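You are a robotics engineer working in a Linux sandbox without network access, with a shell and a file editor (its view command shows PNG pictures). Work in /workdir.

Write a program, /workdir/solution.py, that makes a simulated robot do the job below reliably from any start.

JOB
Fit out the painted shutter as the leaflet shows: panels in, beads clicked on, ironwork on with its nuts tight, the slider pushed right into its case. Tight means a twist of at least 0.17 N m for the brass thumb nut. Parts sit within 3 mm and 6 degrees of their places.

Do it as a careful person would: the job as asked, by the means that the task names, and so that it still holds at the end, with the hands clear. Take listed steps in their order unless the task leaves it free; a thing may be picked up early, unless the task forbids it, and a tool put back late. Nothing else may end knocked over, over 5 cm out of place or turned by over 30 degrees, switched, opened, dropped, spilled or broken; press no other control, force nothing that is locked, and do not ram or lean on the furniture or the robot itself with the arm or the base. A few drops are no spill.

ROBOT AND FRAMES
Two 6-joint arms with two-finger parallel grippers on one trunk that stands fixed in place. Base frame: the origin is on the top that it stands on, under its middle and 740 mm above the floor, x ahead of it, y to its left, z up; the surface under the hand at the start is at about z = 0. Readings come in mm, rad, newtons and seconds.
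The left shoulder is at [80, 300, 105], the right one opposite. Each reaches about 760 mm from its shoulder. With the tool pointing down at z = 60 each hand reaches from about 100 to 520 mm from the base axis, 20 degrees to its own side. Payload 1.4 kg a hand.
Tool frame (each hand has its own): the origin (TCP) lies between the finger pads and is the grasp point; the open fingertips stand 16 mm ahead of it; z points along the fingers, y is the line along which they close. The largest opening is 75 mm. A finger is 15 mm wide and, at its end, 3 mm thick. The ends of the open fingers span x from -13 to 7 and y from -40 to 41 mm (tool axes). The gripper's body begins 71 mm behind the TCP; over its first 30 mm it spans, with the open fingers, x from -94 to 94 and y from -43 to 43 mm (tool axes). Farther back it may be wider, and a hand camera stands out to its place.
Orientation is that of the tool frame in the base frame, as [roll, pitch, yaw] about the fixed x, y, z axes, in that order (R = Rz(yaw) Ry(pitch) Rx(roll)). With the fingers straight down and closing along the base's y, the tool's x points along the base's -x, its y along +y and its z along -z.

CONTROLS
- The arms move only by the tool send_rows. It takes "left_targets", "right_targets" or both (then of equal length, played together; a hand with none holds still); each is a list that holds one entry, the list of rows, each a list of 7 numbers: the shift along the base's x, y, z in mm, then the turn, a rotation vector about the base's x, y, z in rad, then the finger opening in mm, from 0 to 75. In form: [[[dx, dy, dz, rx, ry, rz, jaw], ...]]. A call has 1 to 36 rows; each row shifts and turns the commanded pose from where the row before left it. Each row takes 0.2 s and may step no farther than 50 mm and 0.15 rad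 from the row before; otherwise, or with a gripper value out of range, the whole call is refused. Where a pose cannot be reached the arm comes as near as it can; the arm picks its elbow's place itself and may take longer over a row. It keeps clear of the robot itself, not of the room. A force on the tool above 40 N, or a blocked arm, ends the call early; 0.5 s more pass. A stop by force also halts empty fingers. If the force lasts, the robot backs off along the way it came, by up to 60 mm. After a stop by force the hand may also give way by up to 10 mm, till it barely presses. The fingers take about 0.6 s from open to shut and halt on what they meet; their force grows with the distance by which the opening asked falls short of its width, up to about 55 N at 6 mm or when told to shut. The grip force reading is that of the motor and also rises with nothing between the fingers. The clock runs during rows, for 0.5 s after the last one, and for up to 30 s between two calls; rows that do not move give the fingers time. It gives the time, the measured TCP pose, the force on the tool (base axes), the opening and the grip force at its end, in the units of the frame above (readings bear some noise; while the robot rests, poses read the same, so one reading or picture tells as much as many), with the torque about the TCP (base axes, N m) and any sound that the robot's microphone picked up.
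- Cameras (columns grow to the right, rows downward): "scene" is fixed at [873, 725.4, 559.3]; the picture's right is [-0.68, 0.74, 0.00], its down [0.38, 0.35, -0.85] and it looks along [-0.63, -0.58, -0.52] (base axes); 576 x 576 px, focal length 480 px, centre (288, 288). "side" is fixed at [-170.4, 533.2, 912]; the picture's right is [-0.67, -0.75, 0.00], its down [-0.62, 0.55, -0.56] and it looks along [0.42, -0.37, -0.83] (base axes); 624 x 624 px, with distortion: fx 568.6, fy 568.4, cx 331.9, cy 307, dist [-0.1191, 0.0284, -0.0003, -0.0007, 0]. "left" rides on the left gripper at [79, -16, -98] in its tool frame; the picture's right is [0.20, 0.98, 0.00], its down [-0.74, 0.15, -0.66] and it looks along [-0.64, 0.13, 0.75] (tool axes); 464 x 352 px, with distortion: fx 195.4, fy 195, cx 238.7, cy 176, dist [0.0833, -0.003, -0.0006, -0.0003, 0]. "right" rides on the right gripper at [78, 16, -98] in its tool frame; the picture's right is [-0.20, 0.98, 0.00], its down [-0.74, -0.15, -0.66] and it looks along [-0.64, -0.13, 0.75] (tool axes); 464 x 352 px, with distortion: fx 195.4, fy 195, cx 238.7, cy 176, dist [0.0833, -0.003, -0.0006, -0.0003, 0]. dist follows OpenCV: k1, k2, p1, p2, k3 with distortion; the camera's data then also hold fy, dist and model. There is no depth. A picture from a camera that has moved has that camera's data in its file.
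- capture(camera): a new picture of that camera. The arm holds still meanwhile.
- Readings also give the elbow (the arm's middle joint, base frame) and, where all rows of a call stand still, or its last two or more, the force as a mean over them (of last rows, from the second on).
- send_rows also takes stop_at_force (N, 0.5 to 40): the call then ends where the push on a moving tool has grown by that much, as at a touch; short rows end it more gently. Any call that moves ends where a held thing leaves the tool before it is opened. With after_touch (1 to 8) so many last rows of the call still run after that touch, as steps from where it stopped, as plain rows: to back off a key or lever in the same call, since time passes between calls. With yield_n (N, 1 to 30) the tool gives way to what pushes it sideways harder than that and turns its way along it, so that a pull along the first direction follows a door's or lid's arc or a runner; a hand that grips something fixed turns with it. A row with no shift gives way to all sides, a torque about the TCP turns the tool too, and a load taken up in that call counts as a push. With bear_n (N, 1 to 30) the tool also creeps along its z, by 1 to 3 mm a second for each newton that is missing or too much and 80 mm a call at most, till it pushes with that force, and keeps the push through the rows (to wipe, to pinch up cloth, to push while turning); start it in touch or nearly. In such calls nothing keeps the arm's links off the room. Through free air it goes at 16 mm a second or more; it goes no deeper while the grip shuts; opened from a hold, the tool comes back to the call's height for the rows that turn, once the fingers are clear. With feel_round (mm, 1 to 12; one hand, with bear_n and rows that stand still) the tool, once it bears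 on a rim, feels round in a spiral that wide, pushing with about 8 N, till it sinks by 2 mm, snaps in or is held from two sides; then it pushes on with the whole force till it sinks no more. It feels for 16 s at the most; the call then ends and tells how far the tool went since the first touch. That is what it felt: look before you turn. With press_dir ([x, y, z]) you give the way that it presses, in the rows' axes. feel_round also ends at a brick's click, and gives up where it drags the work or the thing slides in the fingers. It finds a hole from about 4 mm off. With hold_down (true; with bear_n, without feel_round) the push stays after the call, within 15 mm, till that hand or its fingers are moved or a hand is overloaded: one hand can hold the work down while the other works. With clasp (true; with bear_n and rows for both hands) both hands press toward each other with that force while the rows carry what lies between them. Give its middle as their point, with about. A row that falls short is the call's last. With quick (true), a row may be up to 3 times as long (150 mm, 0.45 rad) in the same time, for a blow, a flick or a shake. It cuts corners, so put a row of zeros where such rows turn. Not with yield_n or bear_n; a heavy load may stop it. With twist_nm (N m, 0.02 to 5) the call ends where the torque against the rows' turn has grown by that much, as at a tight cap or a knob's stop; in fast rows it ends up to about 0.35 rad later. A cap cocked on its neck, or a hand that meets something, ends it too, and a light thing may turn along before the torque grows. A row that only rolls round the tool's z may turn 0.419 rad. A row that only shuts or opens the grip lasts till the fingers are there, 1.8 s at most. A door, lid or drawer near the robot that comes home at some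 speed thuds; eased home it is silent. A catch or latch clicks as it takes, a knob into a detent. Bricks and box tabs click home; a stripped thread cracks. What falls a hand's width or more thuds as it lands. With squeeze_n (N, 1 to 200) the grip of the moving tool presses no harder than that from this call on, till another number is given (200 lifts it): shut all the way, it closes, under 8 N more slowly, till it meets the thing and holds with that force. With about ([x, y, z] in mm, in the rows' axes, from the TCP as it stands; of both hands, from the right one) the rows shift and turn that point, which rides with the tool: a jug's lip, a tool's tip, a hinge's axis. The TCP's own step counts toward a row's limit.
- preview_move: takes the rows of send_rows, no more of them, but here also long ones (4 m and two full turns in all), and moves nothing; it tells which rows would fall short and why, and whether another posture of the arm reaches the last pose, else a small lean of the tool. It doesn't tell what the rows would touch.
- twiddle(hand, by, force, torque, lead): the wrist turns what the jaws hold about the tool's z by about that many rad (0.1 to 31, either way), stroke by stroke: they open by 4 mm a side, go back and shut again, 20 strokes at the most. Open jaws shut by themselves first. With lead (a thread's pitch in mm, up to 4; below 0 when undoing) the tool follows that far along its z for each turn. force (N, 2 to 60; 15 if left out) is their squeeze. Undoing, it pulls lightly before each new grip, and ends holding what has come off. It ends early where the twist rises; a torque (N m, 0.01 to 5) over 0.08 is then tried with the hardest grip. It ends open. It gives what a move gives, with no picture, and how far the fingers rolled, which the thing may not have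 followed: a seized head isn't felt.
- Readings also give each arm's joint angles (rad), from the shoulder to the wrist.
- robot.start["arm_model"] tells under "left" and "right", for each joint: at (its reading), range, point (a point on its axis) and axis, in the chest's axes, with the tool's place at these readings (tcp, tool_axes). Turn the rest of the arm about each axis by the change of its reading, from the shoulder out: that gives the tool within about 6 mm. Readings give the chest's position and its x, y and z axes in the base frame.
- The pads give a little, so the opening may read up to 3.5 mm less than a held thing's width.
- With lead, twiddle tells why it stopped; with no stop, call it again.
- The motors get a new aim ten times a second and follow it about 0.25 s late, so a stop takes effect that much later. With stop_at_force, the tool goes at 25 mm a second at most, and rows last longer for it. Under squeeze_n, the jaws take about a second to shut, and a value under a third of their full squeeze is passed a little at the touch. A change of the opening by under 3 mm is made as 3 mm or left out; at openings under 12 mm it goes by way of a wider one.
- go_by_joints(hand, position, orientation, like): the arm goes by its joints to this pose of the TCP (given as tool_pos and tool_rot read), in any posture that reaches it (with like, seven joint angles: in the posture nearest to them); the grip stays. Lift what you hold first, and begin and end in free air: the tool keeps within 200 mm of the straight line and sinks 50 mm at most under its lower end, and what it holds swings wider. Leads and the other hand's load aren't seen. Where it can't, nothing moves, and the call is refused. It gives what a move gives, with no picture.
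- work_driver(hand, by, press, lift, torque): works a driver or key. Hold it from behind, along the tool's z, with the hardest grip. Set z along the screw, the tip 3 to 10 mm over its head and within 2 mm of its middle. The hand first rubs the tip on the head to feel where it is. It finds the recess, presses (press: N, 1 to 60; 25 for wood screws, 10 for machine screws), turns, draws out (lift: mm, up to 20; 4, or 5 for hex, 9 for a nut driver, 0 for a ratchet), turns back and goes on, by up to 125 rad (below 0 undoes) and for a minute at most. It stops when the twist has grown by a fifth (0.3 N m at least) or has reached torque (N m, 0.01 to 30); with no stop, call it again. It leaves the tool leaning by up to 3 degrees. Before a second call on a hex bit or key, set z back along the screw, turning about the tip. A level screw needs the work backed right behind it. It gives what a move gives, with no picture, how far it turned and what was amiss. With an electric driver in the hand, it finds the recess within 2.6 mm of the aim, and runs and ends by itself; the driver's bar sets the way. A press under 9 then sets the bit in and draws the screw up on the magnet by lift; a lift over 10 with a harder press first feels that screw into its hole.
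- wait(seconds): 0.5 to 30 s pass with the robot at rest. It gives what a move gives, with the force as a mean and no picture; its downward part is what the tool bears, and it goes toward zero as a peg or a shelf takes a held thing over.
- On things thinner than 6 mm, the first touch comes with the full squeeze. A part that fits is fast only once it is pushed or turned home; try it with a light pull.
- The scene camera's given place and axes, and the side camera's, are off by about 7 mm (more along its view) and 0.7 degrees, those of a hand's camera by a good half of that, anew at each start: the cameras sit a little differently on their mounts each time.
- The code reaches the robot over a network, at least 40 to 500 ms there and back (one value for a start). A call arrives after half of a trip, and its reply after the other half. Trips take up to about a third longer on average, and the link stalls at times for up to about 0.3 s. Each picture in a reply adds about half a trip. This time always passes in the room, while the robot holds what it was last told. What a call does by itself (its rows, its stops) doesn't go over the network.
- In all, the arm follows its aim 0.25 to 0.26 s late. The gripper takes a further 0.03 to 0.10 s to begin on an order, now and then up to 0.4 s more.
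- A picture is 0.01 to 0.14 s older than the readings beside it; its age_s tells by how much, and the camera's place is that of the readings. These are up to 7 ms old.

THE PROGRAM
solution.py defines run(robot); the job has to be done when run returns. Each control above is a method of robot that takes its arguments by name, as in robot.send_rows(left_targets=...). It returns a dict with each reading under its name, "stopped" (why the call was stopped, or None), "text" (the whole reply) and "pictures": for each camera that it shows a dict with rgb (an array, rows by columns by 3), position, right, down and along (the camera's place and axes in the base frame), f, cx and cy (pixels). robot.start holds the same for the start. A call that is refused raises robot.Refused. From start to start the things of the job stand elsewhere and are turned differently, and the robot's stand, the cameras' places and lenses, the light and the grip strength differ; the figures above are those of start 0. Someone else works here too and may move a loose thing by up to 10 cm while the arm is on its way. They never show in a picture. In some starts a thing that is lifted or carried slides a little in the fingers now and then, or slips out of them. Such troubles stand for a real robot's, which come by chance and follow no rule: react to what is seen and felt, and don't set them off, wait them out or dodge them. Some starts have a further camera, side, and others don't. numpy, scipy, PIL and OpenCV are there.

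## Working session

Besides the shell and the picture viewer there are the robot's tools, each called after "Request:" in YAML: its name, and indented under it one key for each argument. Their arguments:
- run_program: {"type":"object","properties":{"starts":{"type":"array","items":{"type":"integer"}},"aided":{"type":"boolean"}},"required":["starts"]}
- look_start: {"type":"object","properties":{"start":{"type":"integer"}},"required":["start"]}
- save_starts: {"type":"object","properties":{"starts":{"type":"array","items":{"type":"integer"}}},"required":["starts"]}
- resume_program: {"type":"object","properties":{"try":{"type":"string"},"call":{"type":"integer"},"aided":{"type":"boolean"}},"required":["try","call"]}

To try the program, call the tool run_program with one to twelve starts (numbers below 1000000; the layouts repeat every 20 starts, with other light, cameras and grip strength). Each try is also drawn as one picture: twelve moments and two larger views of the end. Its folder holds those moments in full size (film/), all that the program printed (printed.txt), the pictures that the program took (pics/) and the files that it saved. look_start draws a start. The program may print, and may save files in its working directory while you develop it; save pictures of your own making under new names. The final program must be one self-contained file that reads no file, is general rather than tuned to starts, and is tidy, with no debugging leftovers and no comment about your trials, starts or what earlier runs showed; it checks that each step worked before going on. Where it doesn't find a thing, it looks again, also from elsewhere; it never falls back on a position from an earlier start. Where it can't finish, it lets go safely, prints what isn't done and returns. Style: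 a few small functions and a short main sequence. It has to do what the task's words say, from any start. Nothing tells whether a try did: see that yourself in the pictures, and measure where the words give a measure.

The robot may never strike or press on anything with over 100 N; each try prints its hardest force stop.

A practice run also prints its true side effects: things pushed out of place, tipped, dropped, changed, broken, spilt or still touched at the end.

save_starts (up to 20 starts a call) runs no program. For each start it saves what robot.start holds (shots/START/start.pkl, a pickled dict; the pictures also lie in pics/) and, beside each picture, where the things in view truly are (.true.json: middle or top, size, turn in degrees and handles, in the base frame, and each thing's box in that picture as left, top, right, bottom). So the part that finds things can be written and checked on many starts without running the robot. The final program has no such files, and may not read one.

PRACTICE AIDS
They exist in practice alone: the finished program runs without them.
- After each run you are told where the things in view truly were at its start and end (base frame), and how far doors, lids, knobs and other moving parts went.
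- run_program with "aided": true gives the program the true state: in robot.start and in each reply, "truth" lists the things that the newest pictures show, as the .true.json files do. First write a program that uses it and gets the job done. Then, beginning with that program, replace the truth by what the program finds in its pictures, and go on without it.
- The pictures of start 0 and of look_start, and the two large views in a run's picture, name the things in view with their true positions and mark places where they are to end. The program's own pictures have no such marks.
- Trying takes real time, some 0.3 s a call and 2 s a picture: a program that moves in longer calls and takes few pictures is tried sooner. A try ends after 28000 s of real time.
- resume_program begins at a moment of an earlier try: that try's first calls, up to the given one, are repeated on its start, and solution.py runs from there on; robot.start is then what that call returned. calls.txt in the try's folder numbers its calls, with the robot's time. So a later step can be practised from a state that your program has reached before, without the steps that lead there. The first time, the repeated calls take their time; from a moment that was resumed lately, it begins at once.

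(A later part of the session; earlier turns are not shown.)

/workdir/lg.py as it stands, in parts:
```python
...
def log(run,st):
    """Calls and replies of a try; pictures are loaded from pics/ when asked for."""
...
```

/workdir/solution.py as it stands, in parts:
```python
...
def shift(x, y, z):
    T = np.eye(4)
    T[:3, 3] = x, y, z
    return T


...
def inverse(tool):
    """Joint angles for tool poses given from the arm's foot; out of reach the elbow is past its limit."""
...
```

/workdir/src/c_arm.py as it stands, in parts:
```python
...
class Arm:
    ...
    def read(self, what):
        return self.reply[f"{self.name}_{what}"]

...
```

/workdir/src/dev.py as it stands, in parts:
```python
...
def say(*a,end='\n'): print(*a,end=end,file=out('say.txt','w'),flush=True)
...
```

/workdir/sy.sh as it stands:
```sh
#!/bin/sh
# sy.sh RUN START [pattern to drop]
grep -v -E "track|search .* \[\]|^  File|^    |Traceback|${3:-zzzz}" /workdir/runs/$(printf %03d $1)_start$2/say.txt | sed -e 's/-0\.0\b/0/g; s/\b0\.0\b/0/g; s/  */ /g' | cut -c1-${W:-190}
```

View /workdir/runs/010_start5/film.png

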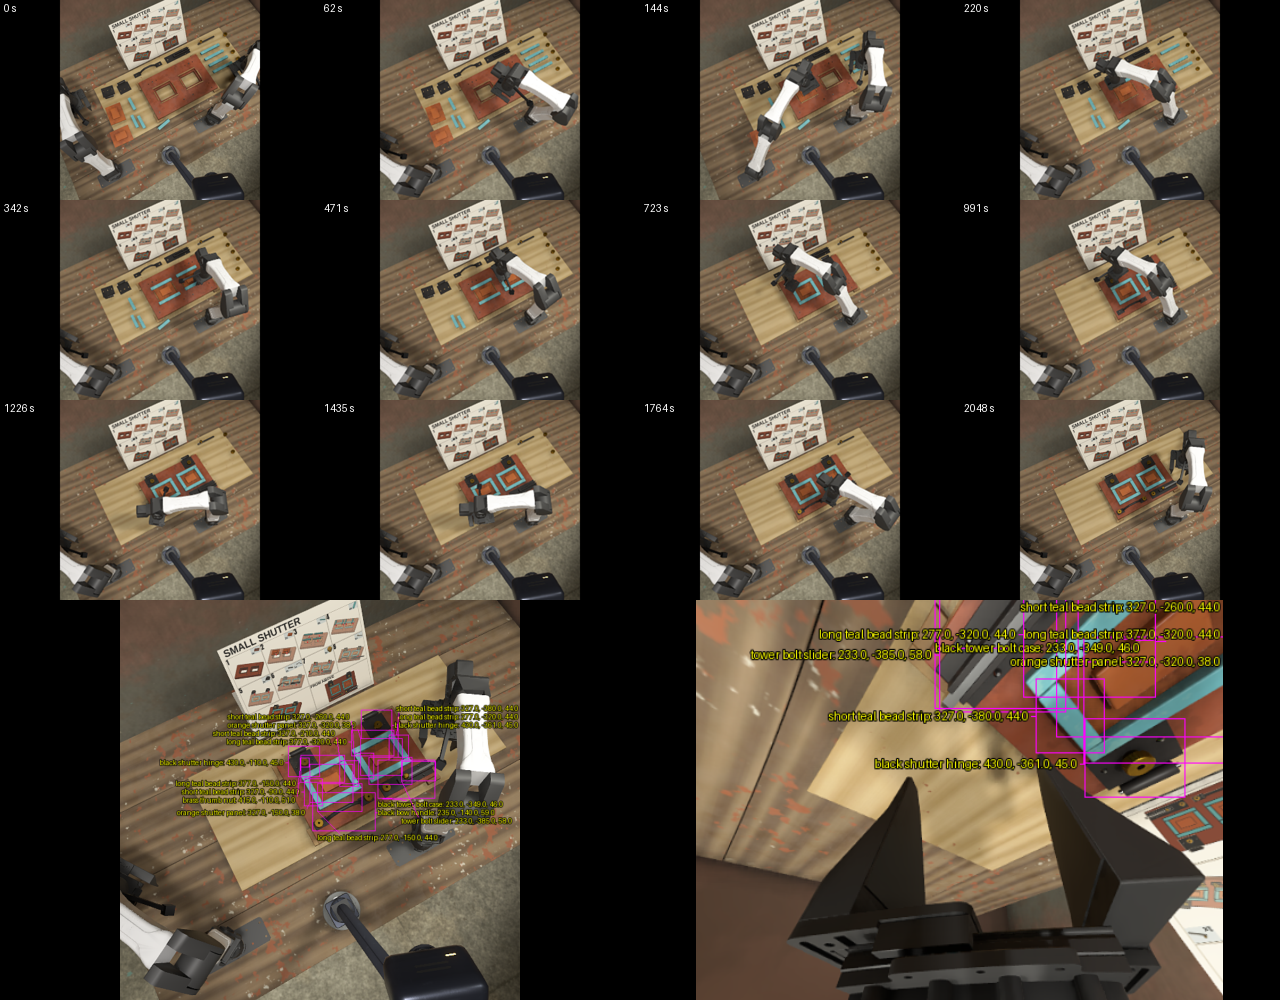

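```bash
cd /workdir && W=330 ./sy.sh 10 0 "confirm|at grip|hover|in\?" | sed -n '/^nut/,$p' | grep -v -E "stop [0-9] " | sed 's/the torque grew by the amount asked/TQ/' | head -40; echo; grep STRIP runs/010_start3/say.txt
```

```text
nut 470 right tilt 0 cost 3.5 (-113.4 -372.5 9.0 0 0 0.2) -> (-185.0 -200.0 0 0 0 0)
 set down 485 (0.3 -0.2 0.2 -0.2 0.1 0.1) F[0.4 0.6 1.8] w22.9 row 1: FORCE
nut 489 left tilt 0 cost 0.4 (-184.7 -200.2 0 0 0 0.1) -> (88.3 125.0 39.7 0 0 80.0)
 stroke 35 0 
 stop 10 -0.14 (-0.8 0.2 -0.1 0.5 -0.2 0.6) F[-2.8 2.2 -0.4] w22.3 row 12: TQ 0.11 0.13 0.16 0.18 0.16 0.16 0.27 0.29 strokes 10 True {''}
 result 613 0.69 1.00 (0.9 0.3 0.1 -0.1 0 -0.1)
nut 613 right tilt 0 cost 0.4 (87.6 -417.8 9.0 0 0 -0.4) -> (88.3 -125.0 39.7 0 0 40.0)
 stroke 35 2 
 stop 10 -0.02 (-0.7 -1.0 0.8 0.2 -0.5 2.9) F[2. 1.6 1.7] w22.9 row 4: TQ 0.02 -0.01 -0.05 0.00 -0.03 -0.04 0.06 0.01 0.00 0.01 0.01 0.03 -0.03 -0.01 0.05 0.00 
 stop 12 -0.00 (-16.8 -1.9 2.1 0.8 -4.2 0.6) F[ 0.8 -0.6 -0.7] w0.0 row 12: the held thing left the tool 0.04 0.11 0.20 0.30 0.40 strokes 12 True {''}
 result 736 0.61 1.00 (0.1 -0.1 0.1 0.1 0 0)
nut 736 right tilt 0 cost 3.6 (31.2 -417.4 9.0 0 0 0) -> (-185.0 0 0 0 0 0)
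 set down 750 (-0.6 0 -0.5 -0.1 0.3 -0.1) F[1. 0.3 6. ] w22.9 
nut 754 left tilt 0 cost 0.4 (-185.6 0 0 0 0 -0.1) -> (-93.0 175.0 39.7 0 0 60.0)
 stroke 37 1 
 stop 10 -0.03 (-1.2 1.6 0.3 -1.0 -0.2 -2.4) F[-0.2 0.4 0.2] w22.6 row 12: TQ 0.20 0.26 0.28 0.23 0.22 0.10 0.09 0.06 0.08 0.14 0.20 0.25 0.32 strokes 10 True {''}
 result 857 0.68 1.00 (0.3 0.5 0 0 0 0)
nut 857 right tilt 0 cost 0.4 (-79.4 -448.1 4.5 0 0 -0.1) -> (-93.0 15.0 39.7 0 0 100.0)
 stroke 35 1 
 TROUBLE 896 it does not sit fast in its place F[-0.2 -0.9 -0.3] w75.0 
 locate 0.68 904 nut 3 0.34 0.68 0.00 (-204.5 52.3 19.1 -177.0 29.7 -1.4)
nut 904 left tilt 1 cost 5.9 (-204.5 52.3 19.1 -177.0 29.7 -1.4) -> (0 240.0 28.6 180.0 0 0)
 set down 919 (-1.1 -0.3 0.5 0.6 0.1 0.3) F[-0.6 0.6 0. ] w22.3 row 1: FORCE
 locate 0.85 929 nut 3 0.49 0.67 0.42 0.85 (-1.7 240.9 28.1 179.7 -1.8 -0.2)
nut 929 left tilt 0 cost 5.6 (-1.7 240.9 28.1 179.7 -1.8 -0.2) -> (0 240.0 28.6 180.0 0 0)
 set down 942 (1.4 0.4 1.0 0 0 -0.1) F[-0.1 1.7 6.6] w22.3 
 locate 0.81 952 nut 3 0.46 0.80 0.42 0.81 (1.4 240.6 28.2 179.3 -1.1 -0.1)
nut 952 left tilt 1 cost 5.6 (1.4 240.6 28.2 179.3 -1.1 -0.1) -> (0 240.0 28.6 180.0 0 0)
 set down 968 (-1.0 0.4 1.8 0.3 -0.1 0.3) F[-0.1 -0.2 4.5] w22.3 
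 locate 0.81 978 nut 3 0.38 0.50 0.42 0.81 (-1.0 240.3 28.1 179.1 -2.0 0.2)
nut 978 left tilt 1 cost 5.6 (-1.0 240.3 28.1 179.1 -2.0 0.2) -> (0 240.0 28.6 180.0 0 0)
 set down 993 (0 0.7 0.9 0 0 -0.1) F[0.2 0. 2.8] w22.3 row 1: FORCE
 locate 0.84 1003 nut 3 0.48 0.37 0.47 0.84 (0 240.6 28.1 179.2 -0.7 0)
nut 1003 left tilt 1 cost 5.6 (0 240.6 28.1 179.2 -0.7 0) -> (0 240.0 28.6 180.0 0 0)
 set down 1017 (0 -0.5 1.5 0 0 -0.2) F[-1. 1.2 5.4] w22.3 
 locate 0.83 1027 nut 3 0.52 0.46 0.40 0.83 (0.5 241.3 28.1 178.9 -0.6 0.3)
nut 1027 left tilt 1 cost 5.6 (0.5 241.3 28.1 178.9 -0.6 0.3) -> (0 240.0 28.6 180.0 0 0)
 set down 1041 (0 0.1 1.3 0.1 0.3 -0.6) F[-1.1 0.8 7.4] w22.3 
 locate 0.80 1051 nut 3 0.59 0.53 0.38 0.80 (0.3 240.1 28.1 179.7 -0.8 -0.7)
nut 1051 left tilt 1 cost 5.6 (0.3 240.1 28.1 179.7 -0.8 -0.7) -> (0 240.0 28.6 180.0 0 0)

STRIP 0.48/0.02  0.59/-0.01  0.43/-0.05  0.45/-0.07  0.45/-0.11  0.40/-0.14  0.34/-0.18  0.31/-0.21  0.30/-0.24  0.27/-0.28  0.21/-0.31  0.13/-0.35  0.12/-0.38  0.12/-0.42  0.17/-0.45  0.20/-0.47  0.23/-0.49  0.31/-0.51  0.38/-0.53  0.41/-0.56  0.49/-0.58  0.52/-0.61  0.46/-0.64  0.41/-0.68  0.39/-0.71  0.38/-0.74  0.34/-0.78  0.26/-0.81  0.30/-0.84  0.26/-0.88  
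```

```bash
cd /workdir && W=230 ./sy.sh 10 11 "confirm|at grip" | sed -n '/^nut/,$p' | sed 's/the torque grew by the amount asked/TQ/; s/stops so far: //; s/the hardest at //' | head -64
```

```text
nut 461 right tilt 0 cost 3.5 (87.3 -417.8 9.0 0 0 -0.2) -> (90.0 -240.0 9.0 0 0 0)
 set down 474 (-1.2 0 -0.5 -0.1 0.2 0.1) F[-2. -1.3 -0.5] w22.7 row 1: FORCE
nut 478 left tilt 0 cost 0.4 (88.8 -240.0 9.0 0 0 0.1) -> (88.3 125.0 39.7 0 0 -100.0)
 hover 499 (0.1 0.4 12.0 -0.1 0.3 -0.2)
 in? 502 (1.5 -1.2 6.6 0.2 -0.3 0.1) F[-1. 2.2 10.6] w22.3 
 stroke 36 2 
 stop 1 -0.04 (-0.7 1.4 0.6 -0.2 0.2 0.9) F[ 0.8 -1.5 2.1] w22.6 row 4: TQ -0.02 0.02 0.04 0.02 0.01 0.01 0.00 0.00 0.02 -0.01 -0.03 -0.02 0.05 0.01 0.02 -0.01 
 stop 5 -0.08 (1.7 -0.9 0.4 0.6 -0.1 -1.5) F[-1.5 0. -1.1] w22.9 row 13: TQ 0.03 0.03 0.02 0.06 0.06 0.02 0.05 0.03 0.02 0.07 0.00 0.04 0.02 0.03 0.02 0.01 
 stop 8 -0.00 (-0.4 1.4 1.2 -0.2 0 0.1) F[-0.1 -0.9 -0.1] w22.9 row 2: TQ 0.06 0.01 -0.01 0.06 0.04 0.00 0.00 0.01 -0.01 0.02 0.03 0.04 0.02 0.01 0.05 0.02 
 stop 11 -0.05 (-0.2 1.3 0.2 -0.1 -0.2 0.2) F[0.2 0.9 2. ] w22.4 row 3: TQ -0.01 0.00 0.04 0.02 -0.01 0.04 0.01 0.01 0.04 -0.01 -0.06 0.02 0.01 -0.05 0.01 0.04 
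 stop 12 -0.22 (1.1 1.5 -0.7 -0.2 0.2 -0.7) F[2.3 0.5 2.5] w22.2 row 4: TQ 0.15 0.25 0.25 0.25 0.28 0.33 strokes 12 True {''}
 result 612 0.82 1.00 (-0.3 -0.5 0.1 0 0 0)
nut 612 right tilt 0 cost 0.4 (134.0 -431.8 9.0 0 0 -0.2) -> (88.3 -125.0 39.7 0 0 40.0)
 hover 634 (0.2 0.2 12.8 0.1 0.1 0.2)
 in? 637 (0.4 -1.7 5.5 -0.4 -0.8 -0.1) F[0.4 3.8 9.1] w22.6 
 stroke 35 1 
 stop 0 -0.10 (-15.9 -4.0 -0.4 1.0 -4.0 -1.0) F[5.4 1.7 4.9] w22.2 1, 44 N / row 9: the force on the tool p 
 stop 1 -0.00 (-19.1 -4.2 1.9 -0.4 -5.3 0.8) F[-3.9 3.9 3.1] w0.0 right hand out of reach, approached as far as the arm can: row 7 (r 
 stop 2 -0.05 (-5.8 2.1 -0.6 -1.3 -1.6 -0.7) F[0.2 0.9 0.1] w0.0 right hand out of reach, approached as far as the arm can: row 6 (row 
 stop 3 0.04 (2.4 24.8 -5.8 -6.1 3.3 1.4) F[5.4 5.1 3.1] w0.0 1, 44 N strokes 3 False {''}
 TROUBLE 666 it does not sit fast in its place F[0.4 0. 0.4] w75.0 1, 44 N
 locate 0.63 674 nut 3 0.43 0.49 0.44 0.00 (97.8 -122.9 44.6 3.3 -3.0 -46.8)
nut 674 right tilt 4 cost 0.4 (97.8 -122.9 44.6 3.3 -3.0 -46.8) -> (88.3 -125.0 39.7 0 0 0)
 SLID (-3.2 0.1 5.2 0 -1.8 0) 0.60 0.77
 hover 708 (8.6 9.3 13.8 3.4 -3.6 0.9)
 in? 711 (7.5 8.1 11.5 3.3 -3.2 0.9) F[17. 15.4 6.8] w22.4 right hand out of reach, approached as far as the arm can: row 1 (row 1: joint 4 at its end (1 is at the shoulder); short by 0 mm and 0 rad) / 1, the hardest
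 in? 712 (16.1 11.9 15.9 3.9 -5.6 1.1) F[1.1 0.5 6.3] w22.4 right hand out of reach, approached as far as the arm can: row 1 (row 1: joint 4 at its end (1 is at the shoulder); short by 0 mm and 0 rad) / 2, the hardes
 in? 714 (16.6 10.5 16.7 2.4 -4.2 0.6) F[ 0.3 -1.7 -6.5] w22.3 2, 44 N
 hover 731 (8.5 8.4 13.4 3.3 -3.2 1.0)
 in? 734 (17.4 11.1 16.0 3.7 -6.0 1.0) F[0.3 1.3 8.3] w22.4 right hand out of reach, approached as far as the arm can: row 1 (row 1: joint 4 at its end (1 is at the shoulder); short by 0 mm and 0 rad) / 3, the hardes
 in? 735 (15.1 11.2 19.8 3.4 -4.4 1.4) F[ 4.4 -1.3 -9.3] w22.3 went since the first touch: [-0.2, 0, 1.7] / 3, 44 N
 in? 737 (16.6 11.0 19.3 2.6 -4.9 -0.1) F[2.5 1. 0.2] w22.2 3, 44 N
 SLID (-0.1 0.1 2.7 -0.2 4.2 0) 0.42 0.59
 hover 754 (9.5 9.5 14.5 3.6 -3.1 0.3)
 in? 757 (8.3 7.8 10.7 3.4 -3.5 0.4) F[13.9 12.5 13. ] w22.2 right hand out of reach, approached as far as the arm can: row 1 (row 1: joint 4 at its end (1 is at the shoulder); short by 0 mm and 0 rad) / 3, the harde
 in? 758 (8.1 7.4 10.9 3.5 -3.5 0.4) F[12.1 10.3 13.3] w22.2 right hand out of reach, approached as far as the arm can: row 1, 2, 3, 4, 5, 6 (row 1: joint 4 at its end (1 is at the shoulder); short by 0 mm and 0 rad) / went since 
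 in? 760 (8.2 7.3 11.4 3.5 -3.5 0.4) F[11.9 10.3 7.2] w22.2 right hand out of reach, approached as far as the arm can: row 1 (row 1: joint 4 at its end (1 is at the shoulder); short by 0 mm and 0 rad) / 3, the hardes
 hover 775 (14.3 8.6 15.0 5.0 -6.1 -0.1)
 in? 778 (13.9 7.3 16.1 1.6 -3.9 0.3) F[2. 2.9 1.5] w22.2 4, 44 N
 in? 779 (13.2 6.8 19.5 2.2 -3.4 0.5) F[ 5.1 4.8 -6.1] w22.2 went since the first touch: [-0.1, -0.1, 1.5] / 4, 44 N
 in? 781 (14.0 7.6 17.8 1.6 -4.1 0.3) F[ 0.5 -0.2 -5.5] w22.2 4, 44 N
 hover 798 (7.3 6.9 14.2 3.2 -3.5 -0.2)
 TROUBLE 800 it slipped out of the fingers F[-0.6 0.5 0.1] w0.0 right hand out of reach, approached as far as the arm can: row 1 (row 1: joint 4 at its end (1 is at the shoulder); short by 5.0 mm and 0.052 rad) / 5, 
 locate 0.77 808 nut 3 0.77 0.08 0.10 0.03 (-61.8 -370.7 14.8 25.3 -1.6 -38.1)
nut 808 right tilt 25 cost 0.4 (-61.8 -370.7 14.8 25.3 -1.6 -38.1) -> (88.3 -125.0 39.7 0 0 40.0)
 TROUBLE 811 it lies otherwise than it seemed F[-0.1 -0.8 0.6] w75.0 5, 44 N
 locate 0.52 818 nut 3 0.52 0.49 0.42 0.00 (62.6 -418.7 13.9 54.6 -28.3 -50.1)
nut 818 right tilt 6 cost 3.5 (62.6 -418.7 13.9 54.6 -28.3 -50.1) -> (90.0 -362.4 10.7 0 21.9 178.7)
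 set down 832 (-0.8 3.4 8.5 -0.2 -0.1 -0.5) F[ 0.3 -1.4 2.1] w22.6 5, 44 N / row 1: FORCE
 TROUBLE 832 it cannot be set down there F[ 0.3 -1.4 2.1] w22.6 5, 44 N / row 1: FORCE
 set down 839 (0.4 -0.7 0.1 -0.2 0.1 0.1) F[0.3 0.7 3.6] w22.6 5, 44 N / row 1: FORCE
 locate 0.43 849 nut 3 0.43 0.41 0.41 0.43 (93.1 -371.9 21.1 13.9 -121.5 -118.6)
nut 849 right tilt 26 cost 3.4 (93.1 -371.9 21.1 13.9 -121.5 -118.6) -> (88.3 -241.7 10.7 6.8 16.5 134.2)
 set down 863 (0.1 -0.6 -2.7 -0.1 0 0) F[ 0.1 0.6 -0.3] w22.2 5, 44 N
 locate 0.81 873 nut 3 0.81 0.41 0.51 0.51 (4.2 -418.0 9.3 0.3 -0.2 1.1)
nut 873 right tilt 0 cost 0.4 (4.2 -418.0 9.3 0.3 -0.2 1.1) -> (88.3 -125.0 39.7 0 0 180.0)
 hover 897 (3.9 18.5 19.3 4.1 0.1 -1.2)
 in? 900 (7.2 18.6 11.3 3.5 -0.6 -1.0) F[-1.6 -0.7 7.2] w22.3 7, 45 N
 in? 901 (9.5 17.0 11.5 2.7 0.7 -1.4) F[ 0.5 -0.8 5.6] w22.3 went since the first touch: [0.1, -0.1, 0] / 7, 45 N
 in? 903 (6.7 21.2 11.2 4.1 0.4 -0.9) F[-2.2 -0.4 11.9] w22.3 7, 45 N
 hover 920 (0.5 1.4 11.9 0.4 0 0.4)
 in? 923 (4.8 3.8 9.7 0.4 -0.2 0.2) F[-2.1 1.1 10. ] w22.2 7, 45 N
 in? 924 (4.8 3.8 10.6 0 0 0.1) F[-0.8 1.9 6. ] w22.2 went since the first touch: [0, -0.4, 0] / 7, 45 N
 in? 926 (4.3 3.9 9.4 0.8 -0.5 0.1) F[-4.9 -0.9 9.6] w22.2 7, 45 N
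```

```bash
cd /workdir && cat cl.py lg.py && python - <<'E'
import lg,numpy as np
np.set_printoptions(precision=2,suppress=True,linewidth=200)
L=lg.log(10,11)
for n in range(636,648):
    c,k,r=L[n]
    rows=np.array((k.get('right_targets') or k.get('left_targets') or [[[0]*7]])[0])
    print(n,c,len(rows),{a:b for a,b in k.items() if 'targets' not in a and a!='press_dir'},r.get('right_tool_pos'),r.get('right_joint angles'),r.get('right_gripper_width'))
    t=[l for l in r.get('text','').split('\n') if 'reach' in l or 'stopped' in l]
    print('    ',' / '.join(t)[:300])
E
```

```text
"""cl.py RUN START FROM TO: calls in brief"""
import sys,pickle,re,numpy as np,lg
np.set_printoptions(precision=1,suppress=True,linewidth=200)
L=lg.log(int(sys.argv[1]),int(sys.argv[2]))
for i in range(int(sys.argv[3]),int(sys.argv[4])+1):
    n,k,r=L[i]
    if n=='capture':
        t=[(x['name'][-8:],x.get('centre')) for x in r.get('truth',[]) if len(sys.argv)>5 and sys.argv[5] in x['name']]
        print(i,'cap',k['camera'],t);continue
    a='left' if 'left_targets' in k or k.get('hand')=='left' else 'right'
    rows=k.get(a+'_targets',[[]])[0];o={x:v for x,v in k.items() if 'targets' not in x and x!='press_dir'}
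    print(i,a[0],len(rows),'d',np.sum(rows,0)[:3] if rows else '','jaw',rows[-1][6] if rows else '',o or '','t%.0f'%r['time_s'],np.array(r[a+'_tool_pos']),'F',np.array(r[a+'_force']),'M',r[a+'_moment'][2],'w',r[a+'_gripper_width'],'g',r[a+'_grip_force'],(r['stopped'] or '')[:50],r.get('heard',''))
import pickle,cv2,numpy as np,glob
def rundir(run,start=None):
    return glob.glob(f'/workdir/runs/{run:03d}_start{"*" if start is None else start}')[0]
def load(run,start=None):
    L=pickle.load(open(rundir(run,start)+'/log.pkl','rb'));out=[]
    for n,k,r in L:
        if 'left_tool_pos' in r:last=r
        if n=='capture':
            out.append((k['camera'],r['pictures'][k['camera']],last))
    return out
def sheet(ims,path,cols=4,s=1,labels=None,flip=True):
    t=[]
    for i,im in enumerate(ims):
        im=np.ascontiguousarray(im[::-1,::-1,::-1] if flip else im[:,:,::-1])
        if s!=1: im=cv2.resize(im,None,fx=s,fy=s,interpolation=cv2.INTER_CUBIC if s>1 else cv2.INTER_AREA)
        cv2.putText(im,str(labels[i] if labels else i),(5,22),0,.7,(0,255,255),2);t.append(im)
    while len(t)%cols:t.append(t[0]*0)
    cv2.imwrite(path,np.vstack([np.hstack(t[k:k+cols]) for k in range(0,len(t),cols)]))
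def crops(items,path,cols=3,size=(640,480),gam=.65):
    t=[]
    for im,x,y,w in items:
        im=im[::-1,::-1,::-1];h=w*size[1]/size[0];s=size[0]/w
        c=cv2.warpAffine(np.ascontiguousarray(im),np.array([[s,0,-s*(x-w/2)],[0,s,-s*(y-h/2)]]),size,flags=cv2.INTER_CUBIC)
        t.append((255*(c/255.)**gam).astype(np.uint8))
    while len(t)%cols:t.append(t[0]*0)
    cv2.imwrite(path,np.vstack([np.hstack(t[k:k+cols]) for k in range(0,len(t),cols)]))
import json,os
def picture(d,name):
    p=json.load(open(f'{d}/{name}.json'))
    p={k:np.array(v) if isinstance(v,list) else v for k,v in p.items()}
    p['rgb']=cv2.imread(f'{d}/{name}.png')[:,:,::-1].copy();return p
def stream(path):
    out=[]
    with open(path,'rb') as f:
        while True:
            try: out.append(pickle.load(f))
            except Exception: return out
class Pics(dict):
    def __init__(s,d,names): dict.__init__(s,names);s.d=d
    def __getitem__(s,c): return picture(s.d,dict.__getitem__(s,c))
def log(run,st):
    """Calls and replies of a try; pictures are loaded from pics/ when asked for."""
    d=rundir(run,st)
    if os.path.exists(d+'/log.pkl'): return pickle.load(open(d+'/log.pkl','rb'))
    L=stream(d+'/log.stream')
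    names=sorted((f[:-4] for f in os.listdir(d+'/pics') if f.endswith('.png') and not f.startswith('000')),key=lambda f:int(f.split('_')[0]))
    it=iter(names)
    for n,k,r in L:
        if n=='start': r['pictures']=Pics(d,{c:'pics/000_'+c for c in r['pictures']})
        elif n=='capture': r['pictures']=Pics(d,{k['camera']:'pics/'+next(it,'')})
    return L
636 send_rows 1 {'stop_at_force': 14} [358.0, 52.2, 75.1] [0.965, 0.635, 0.0, 1.192, 1.23, 1.581, -1.808] 22.6
     
637 send_rows 6 {'bear_n': 10} [358.2, 51.9, 74.7] [0.965, 0.632, 0.0, 1.201, 1.222, 1.585, -1.808] 22.6
     
638 send_rows 6 {'bear_n': 1} [358.2, 51.8, 75.4] [0.965, 0.637, 0.0, 1.189, 1.234, 1.585, -1.806] 22.6
     
639 send_rows 13 {'squeeze_n': 45, 'twist_nm': 0.1, 'quick': True} [373.3, 63.2, 73.0] [0.862, 0.963, 0.0, 0.602, 1.401, 1.573, -0.019] 22.2
     stopped in row 9 (right hand): the force on the tool passed its limit at 44 N (the readings are from after the stop); the commanded pose is now the measured one
640 send_rows 8 {'quick': True} [375.7, 63.5, 73.3] [0.859, 0.956, 0.0, 0.613, 1.389, 1.574, -0.021] 36.2
     right hand out of reach, approached as far as the arm can: row 1 (row 1: the arm can't take that pose from this posture; short by 0.0 mm and 0.052 rad)
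641 send_rows 16 {} [348.8, 49.9, 72.4] [0.972, 0.56, 0.0, 1.325, 1.161, 1.576, -1.972] 36.2
     
642 send_rows 2 {} [353.0, 49.8, 73.1] [0.956, 0.616, 0.0, 1.225, 1.246, 1.557, -1.981] 36.2
     
643 send_rows 2 {} [355.3, 52.7, 72.0] [0.956, 0.614, 0.0, 1.234, 1.223, 1.559, -1.986] 36.2
     
644 send_rows 1 {'squeeze_n': 200} [352.3, 58.2, 72.6] [0.96, 0.618, 0.0, 1.225, 1.223, 1.532, -1.99] 0.0
     
645 send_rows 13 {'squeeze_n': 45, 'twist_nm': 0.1, 'quick': True} [364.3, 72.9, 70.0] [0.911, 0.984, 0.0, 0.574, 1.442, 1.504, -0.546] 0.0
     right hand out of reach, approached as far as the arm can: row 7 (row 7: joint 4 at its end (1 is at the shoulder); short by 3.0 mm and 0.367 rad)
646 send_rows 13 {'quick': True} [356.7, 51.7, 66.6] [0.96, 0.616, 0.0, 1.257, 1.213, 1.587, -2.051] 36.0
     right hand out of reach, approached as far as the arm can: row 6 (row 6: joint 6 at its end (1 is at the shoulder); short by 1.0 mm and 0.279 rad)
647 send_rows 2 {} [357.2, 52.8, 73.8] [0.958, 0.609, 0.0, 1.239, 1.215, 1.573, -1.99] 36.0
     
```

```bash
cd /workdir && python - <<'E'
import lg,numpy as np
from solution import *
np.set_printoptions(precision=3,suppress=True,linewidth=200)
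L=lg.log(10,11)
m=L[0][2]['arm_model']['right']
print([j['range'] for j in m['joints']] if 'joints' in m else m)
def rd(r,a):
    T=shift(*r[a+'_tool_pos']);T[:3,:3]=Rotation.from_euler('xyz',r[a+'_tool_rot']).as_matrix()
    return inv(shift(60,300 if a=='left' else -300,0))@T
def show(L,n):
    c,k,r=L[n];a='left' if 'left_targets' in k else 'right'
    p=n-1
    while L[p][0]=='capture':p-=1
    T=rd(L[p][2],a);print(n,inverse(T),L[p][2][a+'_joint angles'])
    for row in k[a+'_targets'][0]:
        T=T.copy();T[:3,3]+=row[:3];T[:3,:3]=Rotation.from_rotvec(row[3:6]).as_matrix()@T[:3,:3]
        print('  ',np.array(row[:6]),inverse(T))
    print(r[a+'_joint angles'],[l for l in r['text'].split('\n') if 'reach' in l or 'stopped' in l])
show(L,639)
L=lg.log(10,0)
for n in range(715,732):
    if 'left the tool' in str(L[n][2].get('stopped')): show(L,n)
E
```

```text
{'at': [0.00454, 0.43406, 0.0, 1.27112, 1.42873, 1.56556, 0.00855], 'range': [[-2.58309, 3.01942], [-1.53589, 2.05949], [0.0, 0.0], [0.03491, 3.05433], [-1.53589, 1.53589], [0.03491, 3.10669], [-2.05949, 2.05949]], 'point': [[60.0, -300.0, -40.9], [80.0, -299.9, 0.0], [80.0, -299.9, 0.0], [191.0, -299.4, 239.5], [441.9, -298.2, 266.2], [481.9, -298.1, 192.5], [442.7, -298.1, 156.9]], 'axis': [[0.0, 0.0, 1.0], [-0.0046, 1.0, 0.0], [0.0, 0.0, 0.0], [-0.0046, 1.0, 0.0], [-0.0046, 1.0, 0.0], [-1.0, -0.0046, -0.0077], [0.0076, 0.0052, -1.0]], 'slides': [False, False, False, False, False, False, False], 'tcp': [399.7, -297.2, 25.5], 'tool_axes': [[-1.0, 0.004, -0.0076], [0.004, 1.0, 0.0052], [0.0076, 0.0052, -1.0]]}
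639 [ 0.965  0.637 -0.382 -0.337 -0.012  1.806] [0.965, 0.637, 0.0, 1.189, 1.234, 1.585, -1.806]
   [ 0.  0.  0. -0.  0.  0.] [ 0.965  0.637 -0.382 -0.337 -0.012  1.806]
   [-1.454  1.2   -1.999  0.001  0.018  0.049] [ 0.961  0.639 -0.38  -0.33   0.007  1.858]
   [-0.021  0.588 -1.     0.011  0.025 -0.366] [ 0.965  0.722 -0.519 -0.273  0.007  1.487]
   [ 0.353  0.418 -0.87   0.011  0.024 -0.366] [ 0.956  0.815 -0.681 -0.202  0.008  1.13 ]
   [ 0.659  0.196 -0.647  0.011  0.023 -0.366] [ 0.935  0.913 -0.859 -0.121  0.01   0.784]
   [ 0.905 -0.001 -0.091  0.029  0.012 -0.366] [ 0.907  0.96  -0.95  -0.097  0.011  0.445]
   [ 1.018 -0.249  0.195  0.034  0.017 -0.365] [ 0.874  0.962 -0.956 -0.112  0.014  0.112]
   [ 0.916 -0.566 -0.126  0.004  0.042 -0.365] [ 0.84   1.004 -1.033 -0.057  0.016 -0.22 ]
   [ 0.783 -0.711  0.112 -0.     0.036 -0.365] [ 0.808  0.984 -0.99  -0.06   0.017 -0.555]
   [ 0.604 -0.745  0.641  0.014  0.02  -0.366] [ 0.781  0.885 -0.806 -0.148  0.018 -0.895]
   [ 0.297 -0.728  0.842  0.015  0.02  -0.366] [ 0.763  0.788 -0.632 -0.227  0.018 -1.243]
   [-0.052 -0.599  0.959  0.015  0.021 -0.366] [ 0.758  0.697 -0.476 -0.294  0.018 -1.604]
   [-0.404 -0.372  0.955  0.016  0.022 -0.366] [ 0.766  0.618 -0.345 -0.347  0.017 -1.979]
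[0.862, 0.963, 0.0, 0.602, 1.401, 1.573, -0.019] ['stopped in row 9 (right hand): the force on the tool passed its limit at 44 N (the readings are from after the stop); the commanded pose is now the measured one']
722 [ 0.702  0.491 -0.155 -0.395 -0.005  1.97 ] [0.702, 0.49, 0.0, 1.415, 1.176, 1.576, -1.97]
   [ 0.  0.  0. -0.  0.  0.] [ 0.702  0.491 -0.155 -0.395 -0.005  1.97 ]
   [-0.044  2.021 -1.001  0.004  0.013  0.011] [ 0.7    0.501 -0.169 -0.384  0.007  1.982]
   [-0.511  0.656 -0.552  0.012  0.014 -0.366] [ 0.711  0.568 -0.273 -0.346  0.005  1.604]
   [-0.201  0.608 -0.58   0.011  0.014 -0.366] [ 0.708  0.642 -0.392 -0.3    0.004  1.241]
   [ 0.121  0.492 -0.538  0.011  0.013 -0.366] [ 0.691  0.715 -0.514 -0.25   0.004  0.891]
   [ 0.417  0.319 -0.447  0.01   0.013 -0.366] [ 0.665  0.779 -0.622 -0.203  0.004  0.551]
   [ 0.66   0.108 -0.323  0.01   0.012 -0.366] [ 0.633  0.821 -0.696 -0.17   0.004  0.217]
   [ 0.828 -0.12  -0.173  0.01   0.011 -0.366] [ 0.598  0.832 -0.715 -0.16   0.005 -0.115]
   [ 0.899 -0.344 -0.007  0.011  0.011 -0.366] [ 0.563  0.809 -0.673 -0.178  0.006 -0.447]
   [ 0.852 -0.542  0.164  0.011  0.01  -0.366] [ 0.533  0.759 -0.583 -0.217  0.007 -0.783]
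   [ 0.687 -0.681  0.33   0.012  0.01  -0.366] [ 0.51   0.691 -0.467 -0.265  0.008 -1.127]
   [ 0.429 -0.725  0.48   0.013  0.01  -0.366] [ 0.498  0.617 -0.345 -0.313  0.009 -1.481]
   [ 0.111 -0.657  0.592  0.013  0.01  -0.366] [ 0.5    0.545 -0.231 -0.357  0.01  -1.849]
[0.501, 0.695, 0.0, 1.094, 1.293, 1.635, 1.129] ['stopped in row 12 (right hand): the held thing left the tool; the commanded pose is now the measured one']
```

```bash
cd /workdir && W=330 ./sy.sh 10 0 | sed -n '/^nut 857/,/^nut 904/p' | sed 's/the torque grew by the amount asked/TQ/'; python cl.py 10 0 877 896; W=250 ./sy.sh 10 0 "confirm|at grip|set down|locate|^nut" | tail -8
```

```text
nut 857 right tilt 0 cost 0.4 (-79.4 -448.1 4.5 0 0 -0.1) -> (-93.0 15.0 39.7 0 0 100.0)
 confirm 860 0.70 (-0.5 0.3 0.1 0 0 0.3) 0.00
 confirm 862 0.49 (-0.1 2.4 0.1 0 0 0.3) 0.00
 at grip (0.6 0.3 0 -0.5 0.2 -0.1) width 22.6 (1.0 -0.3 0.1 -0.3 -0.1 0.1)
 hover 875 (-0.4 0.2 12.5 0.1 -0.1 0.1)
 in? 878 (-0.2 -1.0 5.1 -0.3 -0.1 0) F[-1.4 0.2 10. ] w22.6 
 stroke 35 1 
 stop 1 -0.03 (0.4 0.8 0.6 0.6 -0.2 -0.6) F[0.4 2.3 0.8] w0.0 
 stop 2 0.03 (0.5 0.4 0.6 0.5 -0.1 -0.6) F[1.3 2. 0.9] w0.0 
 stop 3 0.03 (0.4 0.2 0 0.5 -0.2 -0.5) F[ 0.4 1.5 -0.1] w0.0 strokes 3 False {''}
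 TROUBLE 896 it does not sit fast in its place F[-0.2 -0.9 -0.3] w75.0 
 locate 0.68 904 nut 3 0.34 0.68 0.00 (-204.5 52.3 19.1 -177.0 29.7 -1.4)
nut 904 left tilt 1 cost 5.9 (-204.5 52.3 19.1 -177.0 29.7 -1.4) -> (0 240.0 28.6 180.0 0 0)
877 r 1 d [ 0.1 -0.1 -9.7] jaw 0.0 {'stop_at_force': 14} t1461 [228.9  90.2  80.7] F [-0.4  0.   9.3] M -0.01 w 22.6 g 55.1  
878 r 6 d [0. 0. 0.] jaw 0.0 {'bear_n': 10} t1463 [228.8  90.2  80.4] F [-1.4  0.2 10. ] M -0.03 w 22.6 g 54.4  
879 r 6 d [0. 0. 0.] jaw 0.0 {'bear_n': 1} t1465 [229.4  90.5  81.2] F [-0.6  0.2  4.7] M 0.01 w 22.6 g 55.3  
880 r 13 d [ 2.3  0.4 -3.5] jaw 0.0 {'squeeze_n': 45, 'twist_nm': 0.1, 'quick': True} t1468 [227.2  91.8  79.8] F [-1.2  0.9  9.1] M 0.03 w 22.3 g 55.1  
881 r 14 d [-4.  -0.6  0.8] jaw 36.0 {'quick': True} t1472 [227.   88.8  75.9] F [0.8 3.2 0.5] M 0.0 w 36.3 g 0.1  
882 r 13 d [4.6 2.2 1.6] jaw 0.0 {'squeeze_n': 45, 'twist_nm': 0.1, 'quick': True} t1476 [231.9  91.9  77. ] F [0.4 2.3 0.8] M -0.03 w 0.0 g 22.3  
883 r 14 d [-4.  -0.7  1. ] jaw 36.0 {'quick': True} t1480 [228.1  90.9  77.7] F [1.  1.8 0.8] M 0.0 w 36.0 g 0.1  
884 r 2 d [-0.5 -0.6  0.9] jaw 36.0  t1481 [227.4  89.9  78.1] F [-0.4  0.9 -0.3] M -0.03 w 36.0 g 0.0  
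885 r 1 d [0. 0. 0.] jaw 0.0 {'squeeze_n': 200} t1482 [227.9  90.1  79.5] F [-0.7 -1.2 -0.3] M -0.05 w 0.0 g 42.3  
886 r 13 d [ 3.7  0.9 -2. ] jaw 0.0 {'squeeze_n': 45, 'twist_nm': 0.1, 'quick': True} t1485 [231.6  91.7  77. ] F [1.3 2.  0.9] M 0.03 w 0.0 g 42.1  
887 r 14 d [-4.  -0.7  1. ] jaw 36.0 {'quick': True} t1489 [227.7  90.8  78.3] F [-0.2  1.8  0.2] M 0.0 w 36.0 g 0.1  
888 r 1 d [0. 0. 0.] jaw 0.0 {'squeeze_n': 200} t1490 [227.4  90.5  78.9] F [0.4 1.  0.1] M -0.04 w 0.0 g 42.2  
889 r 13 d [ 4.2  0.5 -1.4] jaw 0.0 {'squeeze_n': 45, 'twist_nm': 0.1, 'quick': True} t1494 [231.5  91.4  77.5] F [ 0.4  1.5 -0.1] M 0.03 w 0.0 g 42.2  
890 r 14 d [-4.  -0.7  1. ] jaw 36.0 {'quick': True} t1498 [227.3  90.8  78.4] F [0.4 1.5 0.1] M 0.04 w 36.0 g 0.1  
891 r 1 d [0. 0. 0.] jaw 0.0 {'squeeze_n': 200} t1499 [227.4  91.   78.8] F [1.  0.9 0.1] M 0.02 w 0.0 g 42.3  
892 r 1 d [0. 0. 0.] jaw 36.0 {'squeeze_n': 200} t1500 [227.7  91.3  80. ] F [ 0.2 -1.7 -1.1] M 0.01 w 36.0 g 0.0  
893 r 1 d [0. 0. 0.] jaw 36.0  t1501 [227.8  91.7  80.5] F [ 0.  -0.5  0.3] M 0.05 w 36.0 g 0.1  
894 r 2 d [ 0.3 -0.8 20.1] jaw 36.0  t1502 [228.   90.4  96.7] F [-0.6  0.5 -1.1] M 0.0 w 36.0 g 0.1  
895 r 2 d [ 0.5 -1.  30.1] jaw 36.0  t1503 [229.1  89.3 127.5] F [-0.2 -0.3 -0.6] M 0.0 w 36.0 g 0.1  
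896 r 1 d [0. 0. 0.] jaw 75.0  t1504 [229.2  89.8 128. ] F [-0.2 -0.9 -0.3] M -0.01 w 75.0 g 0.1  
 stroke 35 1 
 stop 1 -0.03 (0.4 0.8 0.6 0.6 -0.2 -0.6) F[0.4 2.3 0.8] w0.0 
 stop 2 0.03 (0.5 0.4 0.6 0.5 -0.1 -0.6) F[1.3 2. 0.9] w0.0 
 stop 3 0.03 (0.4 0.2 0 0.5 -0.2 -0.5) F[ 0.4 1.5 -0.1] w0.0 strokes 3 False {''}
 TROUBLE 896 it does not sit fast in its place F[-0.2 -0.9 -0.3] w75.0 
FAILED nut 3 it was not found
OVERTIME
calls 1707 previews 1547 cpu 1985 waited 3869 wall 7001 sim 4078.4 MB 159
```

```bash
cd /workdir && cat > ns.py <<'E'
"""ns.py RUN: nut summaries"""
import sys,glob,re
for d in sorted(glob.glob('runs/%03d_start*'%int(sys.argv[1]))):
    t=open(d+'/say.txt').read()
    print(d)
    for m in re.finditer(r'\nnut (\d+) (\w+) tilt[^\n]*-> \(([-\d.]+) ([-\d.]+) 39.7(?:(?!\nnut ).)*?stroke (\d+) (\d+)(.*?)strokes (\d+) (\w+)[^\n]*\n(?:STRIP[^\n]*\n)?\s*(\w+ \d+)',t,re.S):
        stops=m.group(7).split('\n  stop')[1:]
        last=stops[-1] if stops else ''
        last=re.sub(r'F\[[^\]]*\]|the torque grew by the amount asked|stops so far.*?N','',last);last=re.sub(' +',' ',last)
        print('  ',m.group(1),m.group(2)[0],m.group(3),m.group(4),'run',m.group(5),'stops',len(stops),m.group(9)[0],m.group(10),'|',last[:150])
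E
python ns.py 10
```

```text
runs/010_start0
   489 l 88.3 125.0 run 35 stops 4 T result 613 |  10 -0.14 (-0.8 0.2 -0.1 0.5 -0.2 0.6) w22.3 row 12: 0.11 0.13 0.16 0.18 0.16 0.16 0.27 0.29 
   613 r 88.3 -125.0 run 35 stops 4 T result 736 |  12 -0.00 (-16.8 -1.9 2.1 0.8 -4.2 0.6) w0.0 row 12: the held thing left the tool 0.04 0.11 0.20 0.30 0.40 
   754 l -93.0 175.0 run 37 stops 3 T result 857 |  10 -0.03 (-1.2 1.6 0.3 -1.0 -0.2 -2.4) w22.6 row 12: 0.20 0.26 0.28 0.23 0.22 0.10 0.09 0.06 0.08 0.14 0.20 0.25 0.32 
   857 r -93.0 15.0 run 35 stops 3 F TROUBLE 896 |  3 0.03 (0.4 0.2 0.0 0.5 -0.2 -0.5) w0.0 
runs/010_start1
   639 l 88.3 125.0 run 34 stops 7 T result 816 |  13 -0.20 (0.0 0.1 0.7 -0.2 -0.0 -3.4) w22.3 row 4: 0.10 0.15 0.19 0.25 0.33 
   816 r 88.3 -125.0 run 35 stops 7 T result 1013 |  13 -0.29 (0.3 -0.4 -0.3 -0.4 0.4 -3.0) w22.2 row 7: 0.10 0.18 0.28 0.27 
   1029 l -93.0 175.0 run 36 stops 5 T result 1163 |  12 0.20 (-0.7 0.4 0.2 -0.4 -0.5 -2.3) w22.7 0.19 0.34 0.37 
   1163 r -93.0 15.0 run 35 stops 5 T result 1306 |  12 -0.13 (-1.6 -1.0 1.3 0.5 0.4 0.8) w22.6 row 12: 0.08 0.16 0.19 0.18 0.12 0.13 0.18 0.22 0.22 0.21 0.23 0.25 0.28 0.40 
   1306 r -93.0 -45.0 run 35 stops 5 T result 1442 |  12 -0.16 (-0.2 -0.5 -0.4 0.1 -0.2 -0.7) w22.2 row 3: 0.12 0.41 0.37 
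runs/010_start10
   519 l 88.3 125.0 run 34 stops 5 T result 653 |  12 0.03 (-14.7 1.5 0.6 0.0 -3.6 2.4) w0.0 row 9: the held thing left the tool 0.17 0.33 0.38 
   653 r 88.3 -125.0 run 35 stops 2 T result 727 |  10 0.24 (-0.0 -0.9 0.1 0.3 -0.0 -2.1) w22.3 0.18 0.28 0.31 
   727 r -93.0 175.0 run 10 stops 14 T result 1096 |  46 -0.06 (-0.8 0.8 1.8 -0.7 0.1 -2.3) w22.5 row 5: 0.11 0.23 0.24 0.32 
   1096 r -93.0 15.0 run 35 stops 3 T result 1200 |  11 -0.17 (-1.1 0.3 0.4 -0.2 -0.3 0.7) w22.3 row 9: 0.20 0.25 0.20 0.24 0.23 0.23 0.07 0.06 0.06 0.14 0.18 0.17 0.30 0.29 
   1200 r -93.0 -45.0 run 35 stops 4 T result 1317 |  12 0.02 (-17.8 0.5 2.0 0.2 -4.3 1.9) w0.7 row 10: the held thing left the tool 0.16 0.37 0.39 
runs/010_start11
   478 l 88.3 125.0 run 36 stops 5 T result 612 |  12 -0.22 (1.1 1.5 -0.7 -0.2 0.2 -0.7) w22.2 row 4: 0.15 0.25 0.25 0.25 0.28 0.33 
   612 r 88.3 -125.0 run 35 stops 4 F TROUBLE 666 |  3 0.04 (2.4 24.8 -5.8 -6.1 3.3 1.4) w0.0 
runs/010_start15
   497 l 88.3 125.0 run 35 stops 5 T result 632 |  11 -0.06 (-0.1 0.6 0.1 -0.1 0.1 3.3) w22.4 row 4: 0.07 0.20 0.13 0.16 0.20 0.20 0.25 0.22 0.31 0.36 
   632 r 88.3 -125.0 run 34 stops 6 T result 793 |  11 0.20 (-0.6 -0.8 1.2 0.5 0.0 -2.4) w22.4 0.10 0.23 0.26 0.17 0.18 0.12 0.13 0.14 0.04 0.05 0.14 0.14 0.14 0.27 0.35 
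   812 l -93.0 175.0 run 5 stops 22 T result 1456 |  115 0.20 (-0.1 0.4 0.1 0.0 -0.1 -2.2) w22.4 0.08 0.15 0.21 0.22 0.20 0.19 0.19 0.16 0.16 0.09 -0.00 0.09 0.11 0.17 0.27 0.28 
   1474 l -93.0 15.0 run 36 stops 5 T result 1613 |  12 0.30 (-1.2 0.4 0.6 -0.8 -0.1 -1.9) w22.4 0.16 0.27 0.26 0.23 0.15 0.16 0.11 0.07 0.04 0.12 0.16 0.19 0.22 0.37 
   1613 r -93.0 -45.0 run 34 stops 3 F TROUBLE 1657 |  3 0.02 (-0.3 -0.0 1.2 0.6 -0.2 -0.4) w0.0 
runs/010_start16
   599 l 88.3 125.0 run 35 stops 4 T result 720 |  12 0.31 (-0.1 0.8 -0.4 0.7 -0.5 -2.9) w22.3 0.12 0.40 0.37 
   720 r 88.3 -125.0 run 34 stops 3 T result 826 |  10 -0.15 (1.1 -0.7 0.3 -0.1 0.6 3.4) w22.3 row 10: 0.10 0.17 0.19 0.25 0.16 0.23 0.14 0.14 0.16 0.21 0.24 0.22 0.29 0.23 0.41 
   843 l -93.0 175.0 run 36 stops 4 T result 961 |  12 0.30 (0.3 1.0 -0.3 -0.6 -0.2 -2.5) w22.3 0.35 0.29 0.37 
   961 r -93.0 15.0 run 34 stops 6 T result 1139 |  13 0.43 (-0.1 0.0 -0.3 0.3 -0.2 -3.5) w22.9 0.16 0.20 0.18 0.18 0.16 0.25 0.33 
   1139 r -93.0 -45.0 run 35 stops 4 T result 1257 |  12 -0.11 (-0.2 0.8 0.4 -0.3 -0.1 1.3) w22.7 row 5: 0.14 0.25 0.24 0.27 0.26 0.36 
runs/010_start17
   867 r 88.3 125.0 run 35 stops 9 T result 1095 |  14 -0.13 (-0.3 -0.6 0.5 0.0 0.1 -0.7) w22.4 / row 4: the torque grew by the 0.16 0.19 0.44 
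   1095 r 88.3 -125.0 run 35 stops 5 T result 1239 |  12 -0.10 (-0.9 -0.4 0.4 0.0 0.3 1.8) w22.4 / row 5: the torque grew by the 0.11 0.14 0.13 0.14 0.20 0.23 0.26 0.27 0.28 
   1239 r -93.0 175.0 run 35 stops 7 T result 1406 |  14 0.28 (-0.7 -0.9 0.2 -0.2 0.3 -2.4) w22.4 0.18 0.37 0.40 
   1406 r -93.0 15.0 run 37 stops 5 T result 1540 |  12 -0.25 (-0.2 -1.2 0.9 -0.0 -0.2 0.5) w22.4 / row 12: the torque grew by 0.15 0.16 0.26 0.21 0.22 0.34 
   1540 r -93.0 -45.0 run 36 stops 6 T result 1695 |  13 -0.17 (0.1 -0.4 0.9 -0.0 -0.2 1.0) w22.2 / row 8: the torque grew by t 0.24 0.27 0.30 
runs/010_start18
   993 l 88.3 125.0 run 35 stops 7 T result 1174 |  12 -0.24 (0.7 -0.1 -0.2 -0.1 0.8 1.1) w22.3 row 6: 0.18 0.22 0.25 0.26 0.19 0.28 0.44 
   1197 l 88.3 -125.0 run 15 stops 9 T result 1466 |  31 0.18 (-14.5 8.4 -0.7 -2.5 -3.1 0.4) w22.1 0.12 0.10 0.18 0.12 0.14 0.25 0.14 0.22 0.23 0.21 0.22 0.21 0.21 0.42 
   1486 l -93.0 175.0 run 19 stops 8 T result 1709 |  24 0.50 (1.5 -1.3 -0.6 -0.3 0.0 -2.8) w22.3 0.16 0.33 0.32 
runs/010_start19
   583 l 88.3 125.0 run 34 stops 4 T result 700 |  12 -0.01 (-17.0 0.3 1.4 1.1 -4.5 2.1) w0.7 row 11: the held thing left the tool 0.10 0.12 0.10 0.07 0.16 0.13 0.18 0.24 0.31 
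   721 r 88.3 -125.0 run 35 stops 6 T result 981 |  11 -0.05 (-0.2 -0.7 0.5 -0.1 0.1 -3.1) w22.1 row 7: 0.13 0.12 0.19 0.18 0.16 0.18 0.28 0.28 
   997 l -93.0 175.0 run 37 stops 3 T result 1089 |  10 -0.21 (0.2 1.3 0.7 0.0 -0.4 -0.7) w22.1 row 11: 0.23 0.25 0.32 
   1089 r -93.0 15.0 run 35 stops 4 T result 1213 |  10 -0.05 (-1.3 -0.9 0.9 0.7 -0.1 2.4) w22.4 row 12: -0.03 -0.01 0.05 0.04 0.07 0.13 0.11 0.08 0.12 0.13 0.13 0.19 0.14 0.23 0.27 0.32 
runs/010_start2
   549 l 88.3 125.0 run 35 stops 8 T result 747 |  15 -0.16 (-0.1 0.5 -0.6 -0.0 -0.1 -0.2) w22.4 row 7: 0.11 0.17 0.19 0.25 0.22 0.27 0.20 0.34 
   747 r 88.3 -125.0 run 34 stops 9 T result 965 |  16 -0.26 (0.5 -0.4 -0.7 0.0 -0.2 2.5) w22.4 row 5: 0.18 0.20 0.29 0.27 
   981 l -93.0 175.0 run 36 stops 3 T result 1069 |  11 0.24 (-0.7 0.2 -0.4 -0.3 -0.1 -2.2) w22.4 0.14 0.20 0.41 
   1069 r -93.0 15.0 run 35 stops 5 T result 1216 |  12 0.19 (0.5 -0.5 0.2 0.4 -0.3 -1.7) w22.4 0.18 0.35 0.50 
   1216 r -93.0 -45.0 run 35 stops 5 T result 1354 |  12 0.05 (0.6 -0.6 1.6 0.0 0.1 -0.3) w22.7 row 3: 0.08 0.07 0.09 0.11 0.12 0.10 0.15 0.17 0.17 0.21 0.27 0.33 
runs/010_start3
   540 l 88.3 125.0 run 34 stops 4 T result 656 |  11 0.30 (0.8 1.0 0.0 -0.4 -0.2 -2.9) w23.0 0.10 0.13 0.24 0.25 0.30 
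   656 r 88.3 -125.0 run 16 stops 10 T result 941 |  30 -0.33 (-0.3 -0.4 -0.6 0.4 -0.2 -3.3) w22.4 / row 4: the torque grew by the 0.06 0.11 0.16 0.16 0.24 0.34 
   960 l -93.0 175.0 run 37 stops 4 T result 1079 |  11 0.18 (-0.6 1.3 0.9 -0.4 -0.2 -1.5) w22.4 0.14 0.25 0.25 0.19 0.20 0.08 0.19 0.13 0.28 0.26 
   1079 r -93.0 15.0 run 12 stops 13 T result 1448 |  40 -0.22 (0.1 0.0 -0.6 -0.1 0.1 -0.6) w22.4 / row 5: the torque grew by t 0.17 0.30 0.39 
   1448 r -93.0 -45.0 run 35 stops 4 T result 1594 |  11 0.19 (0.7 -0.6 -1.1 0.1 0.0 -2.2) w22.7 0.14 0.38 0.43 
runs/010_start5
   541 r 88.3 125.0 run 35 stops 3 T result 638 |  10 0.34 (-0.6 -0.7 0.8 -0.1 0.1 -3.0) w22.8 0.11 0.15 0.19 0.24 0.32 
   638 r 88.3 -125.0 run 35 stops 3 T result 739 |  10 0.42 (-1.9 -0.6 -0.2 -0.2 0.1 -3.1) w22.8 0.19 0.21 0.09 0.16 0.16 0.24 0.39 
   739 r -93.0 175.0 run 36 stops 5 T result 881 |  13 0.47 (-0.9 -0.2 0.5 -0.1 -0.4 -3.3) w22.8 0.12 0.15 0.14 0.11 0.16 0.17 0.19 0.29 0.27 
   881 r -93.0 15.0 run 36 stops 5 T result 1018 |  12 -0.21 (0.4 0.5 1.3 -0.2 -0.2 0.6) w22.0 row 9: 0.19 0.33 0.26 
   1043 r -93.0 -45.0 run 36 stops 7 T result 1217 |  13 -0.09 (-1.3 -0.4 1.0 -0.0 -0.5 -2.2) w22.8 row 12: 0.14 0.17 0.26 0.27 0.26 0.29 
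```

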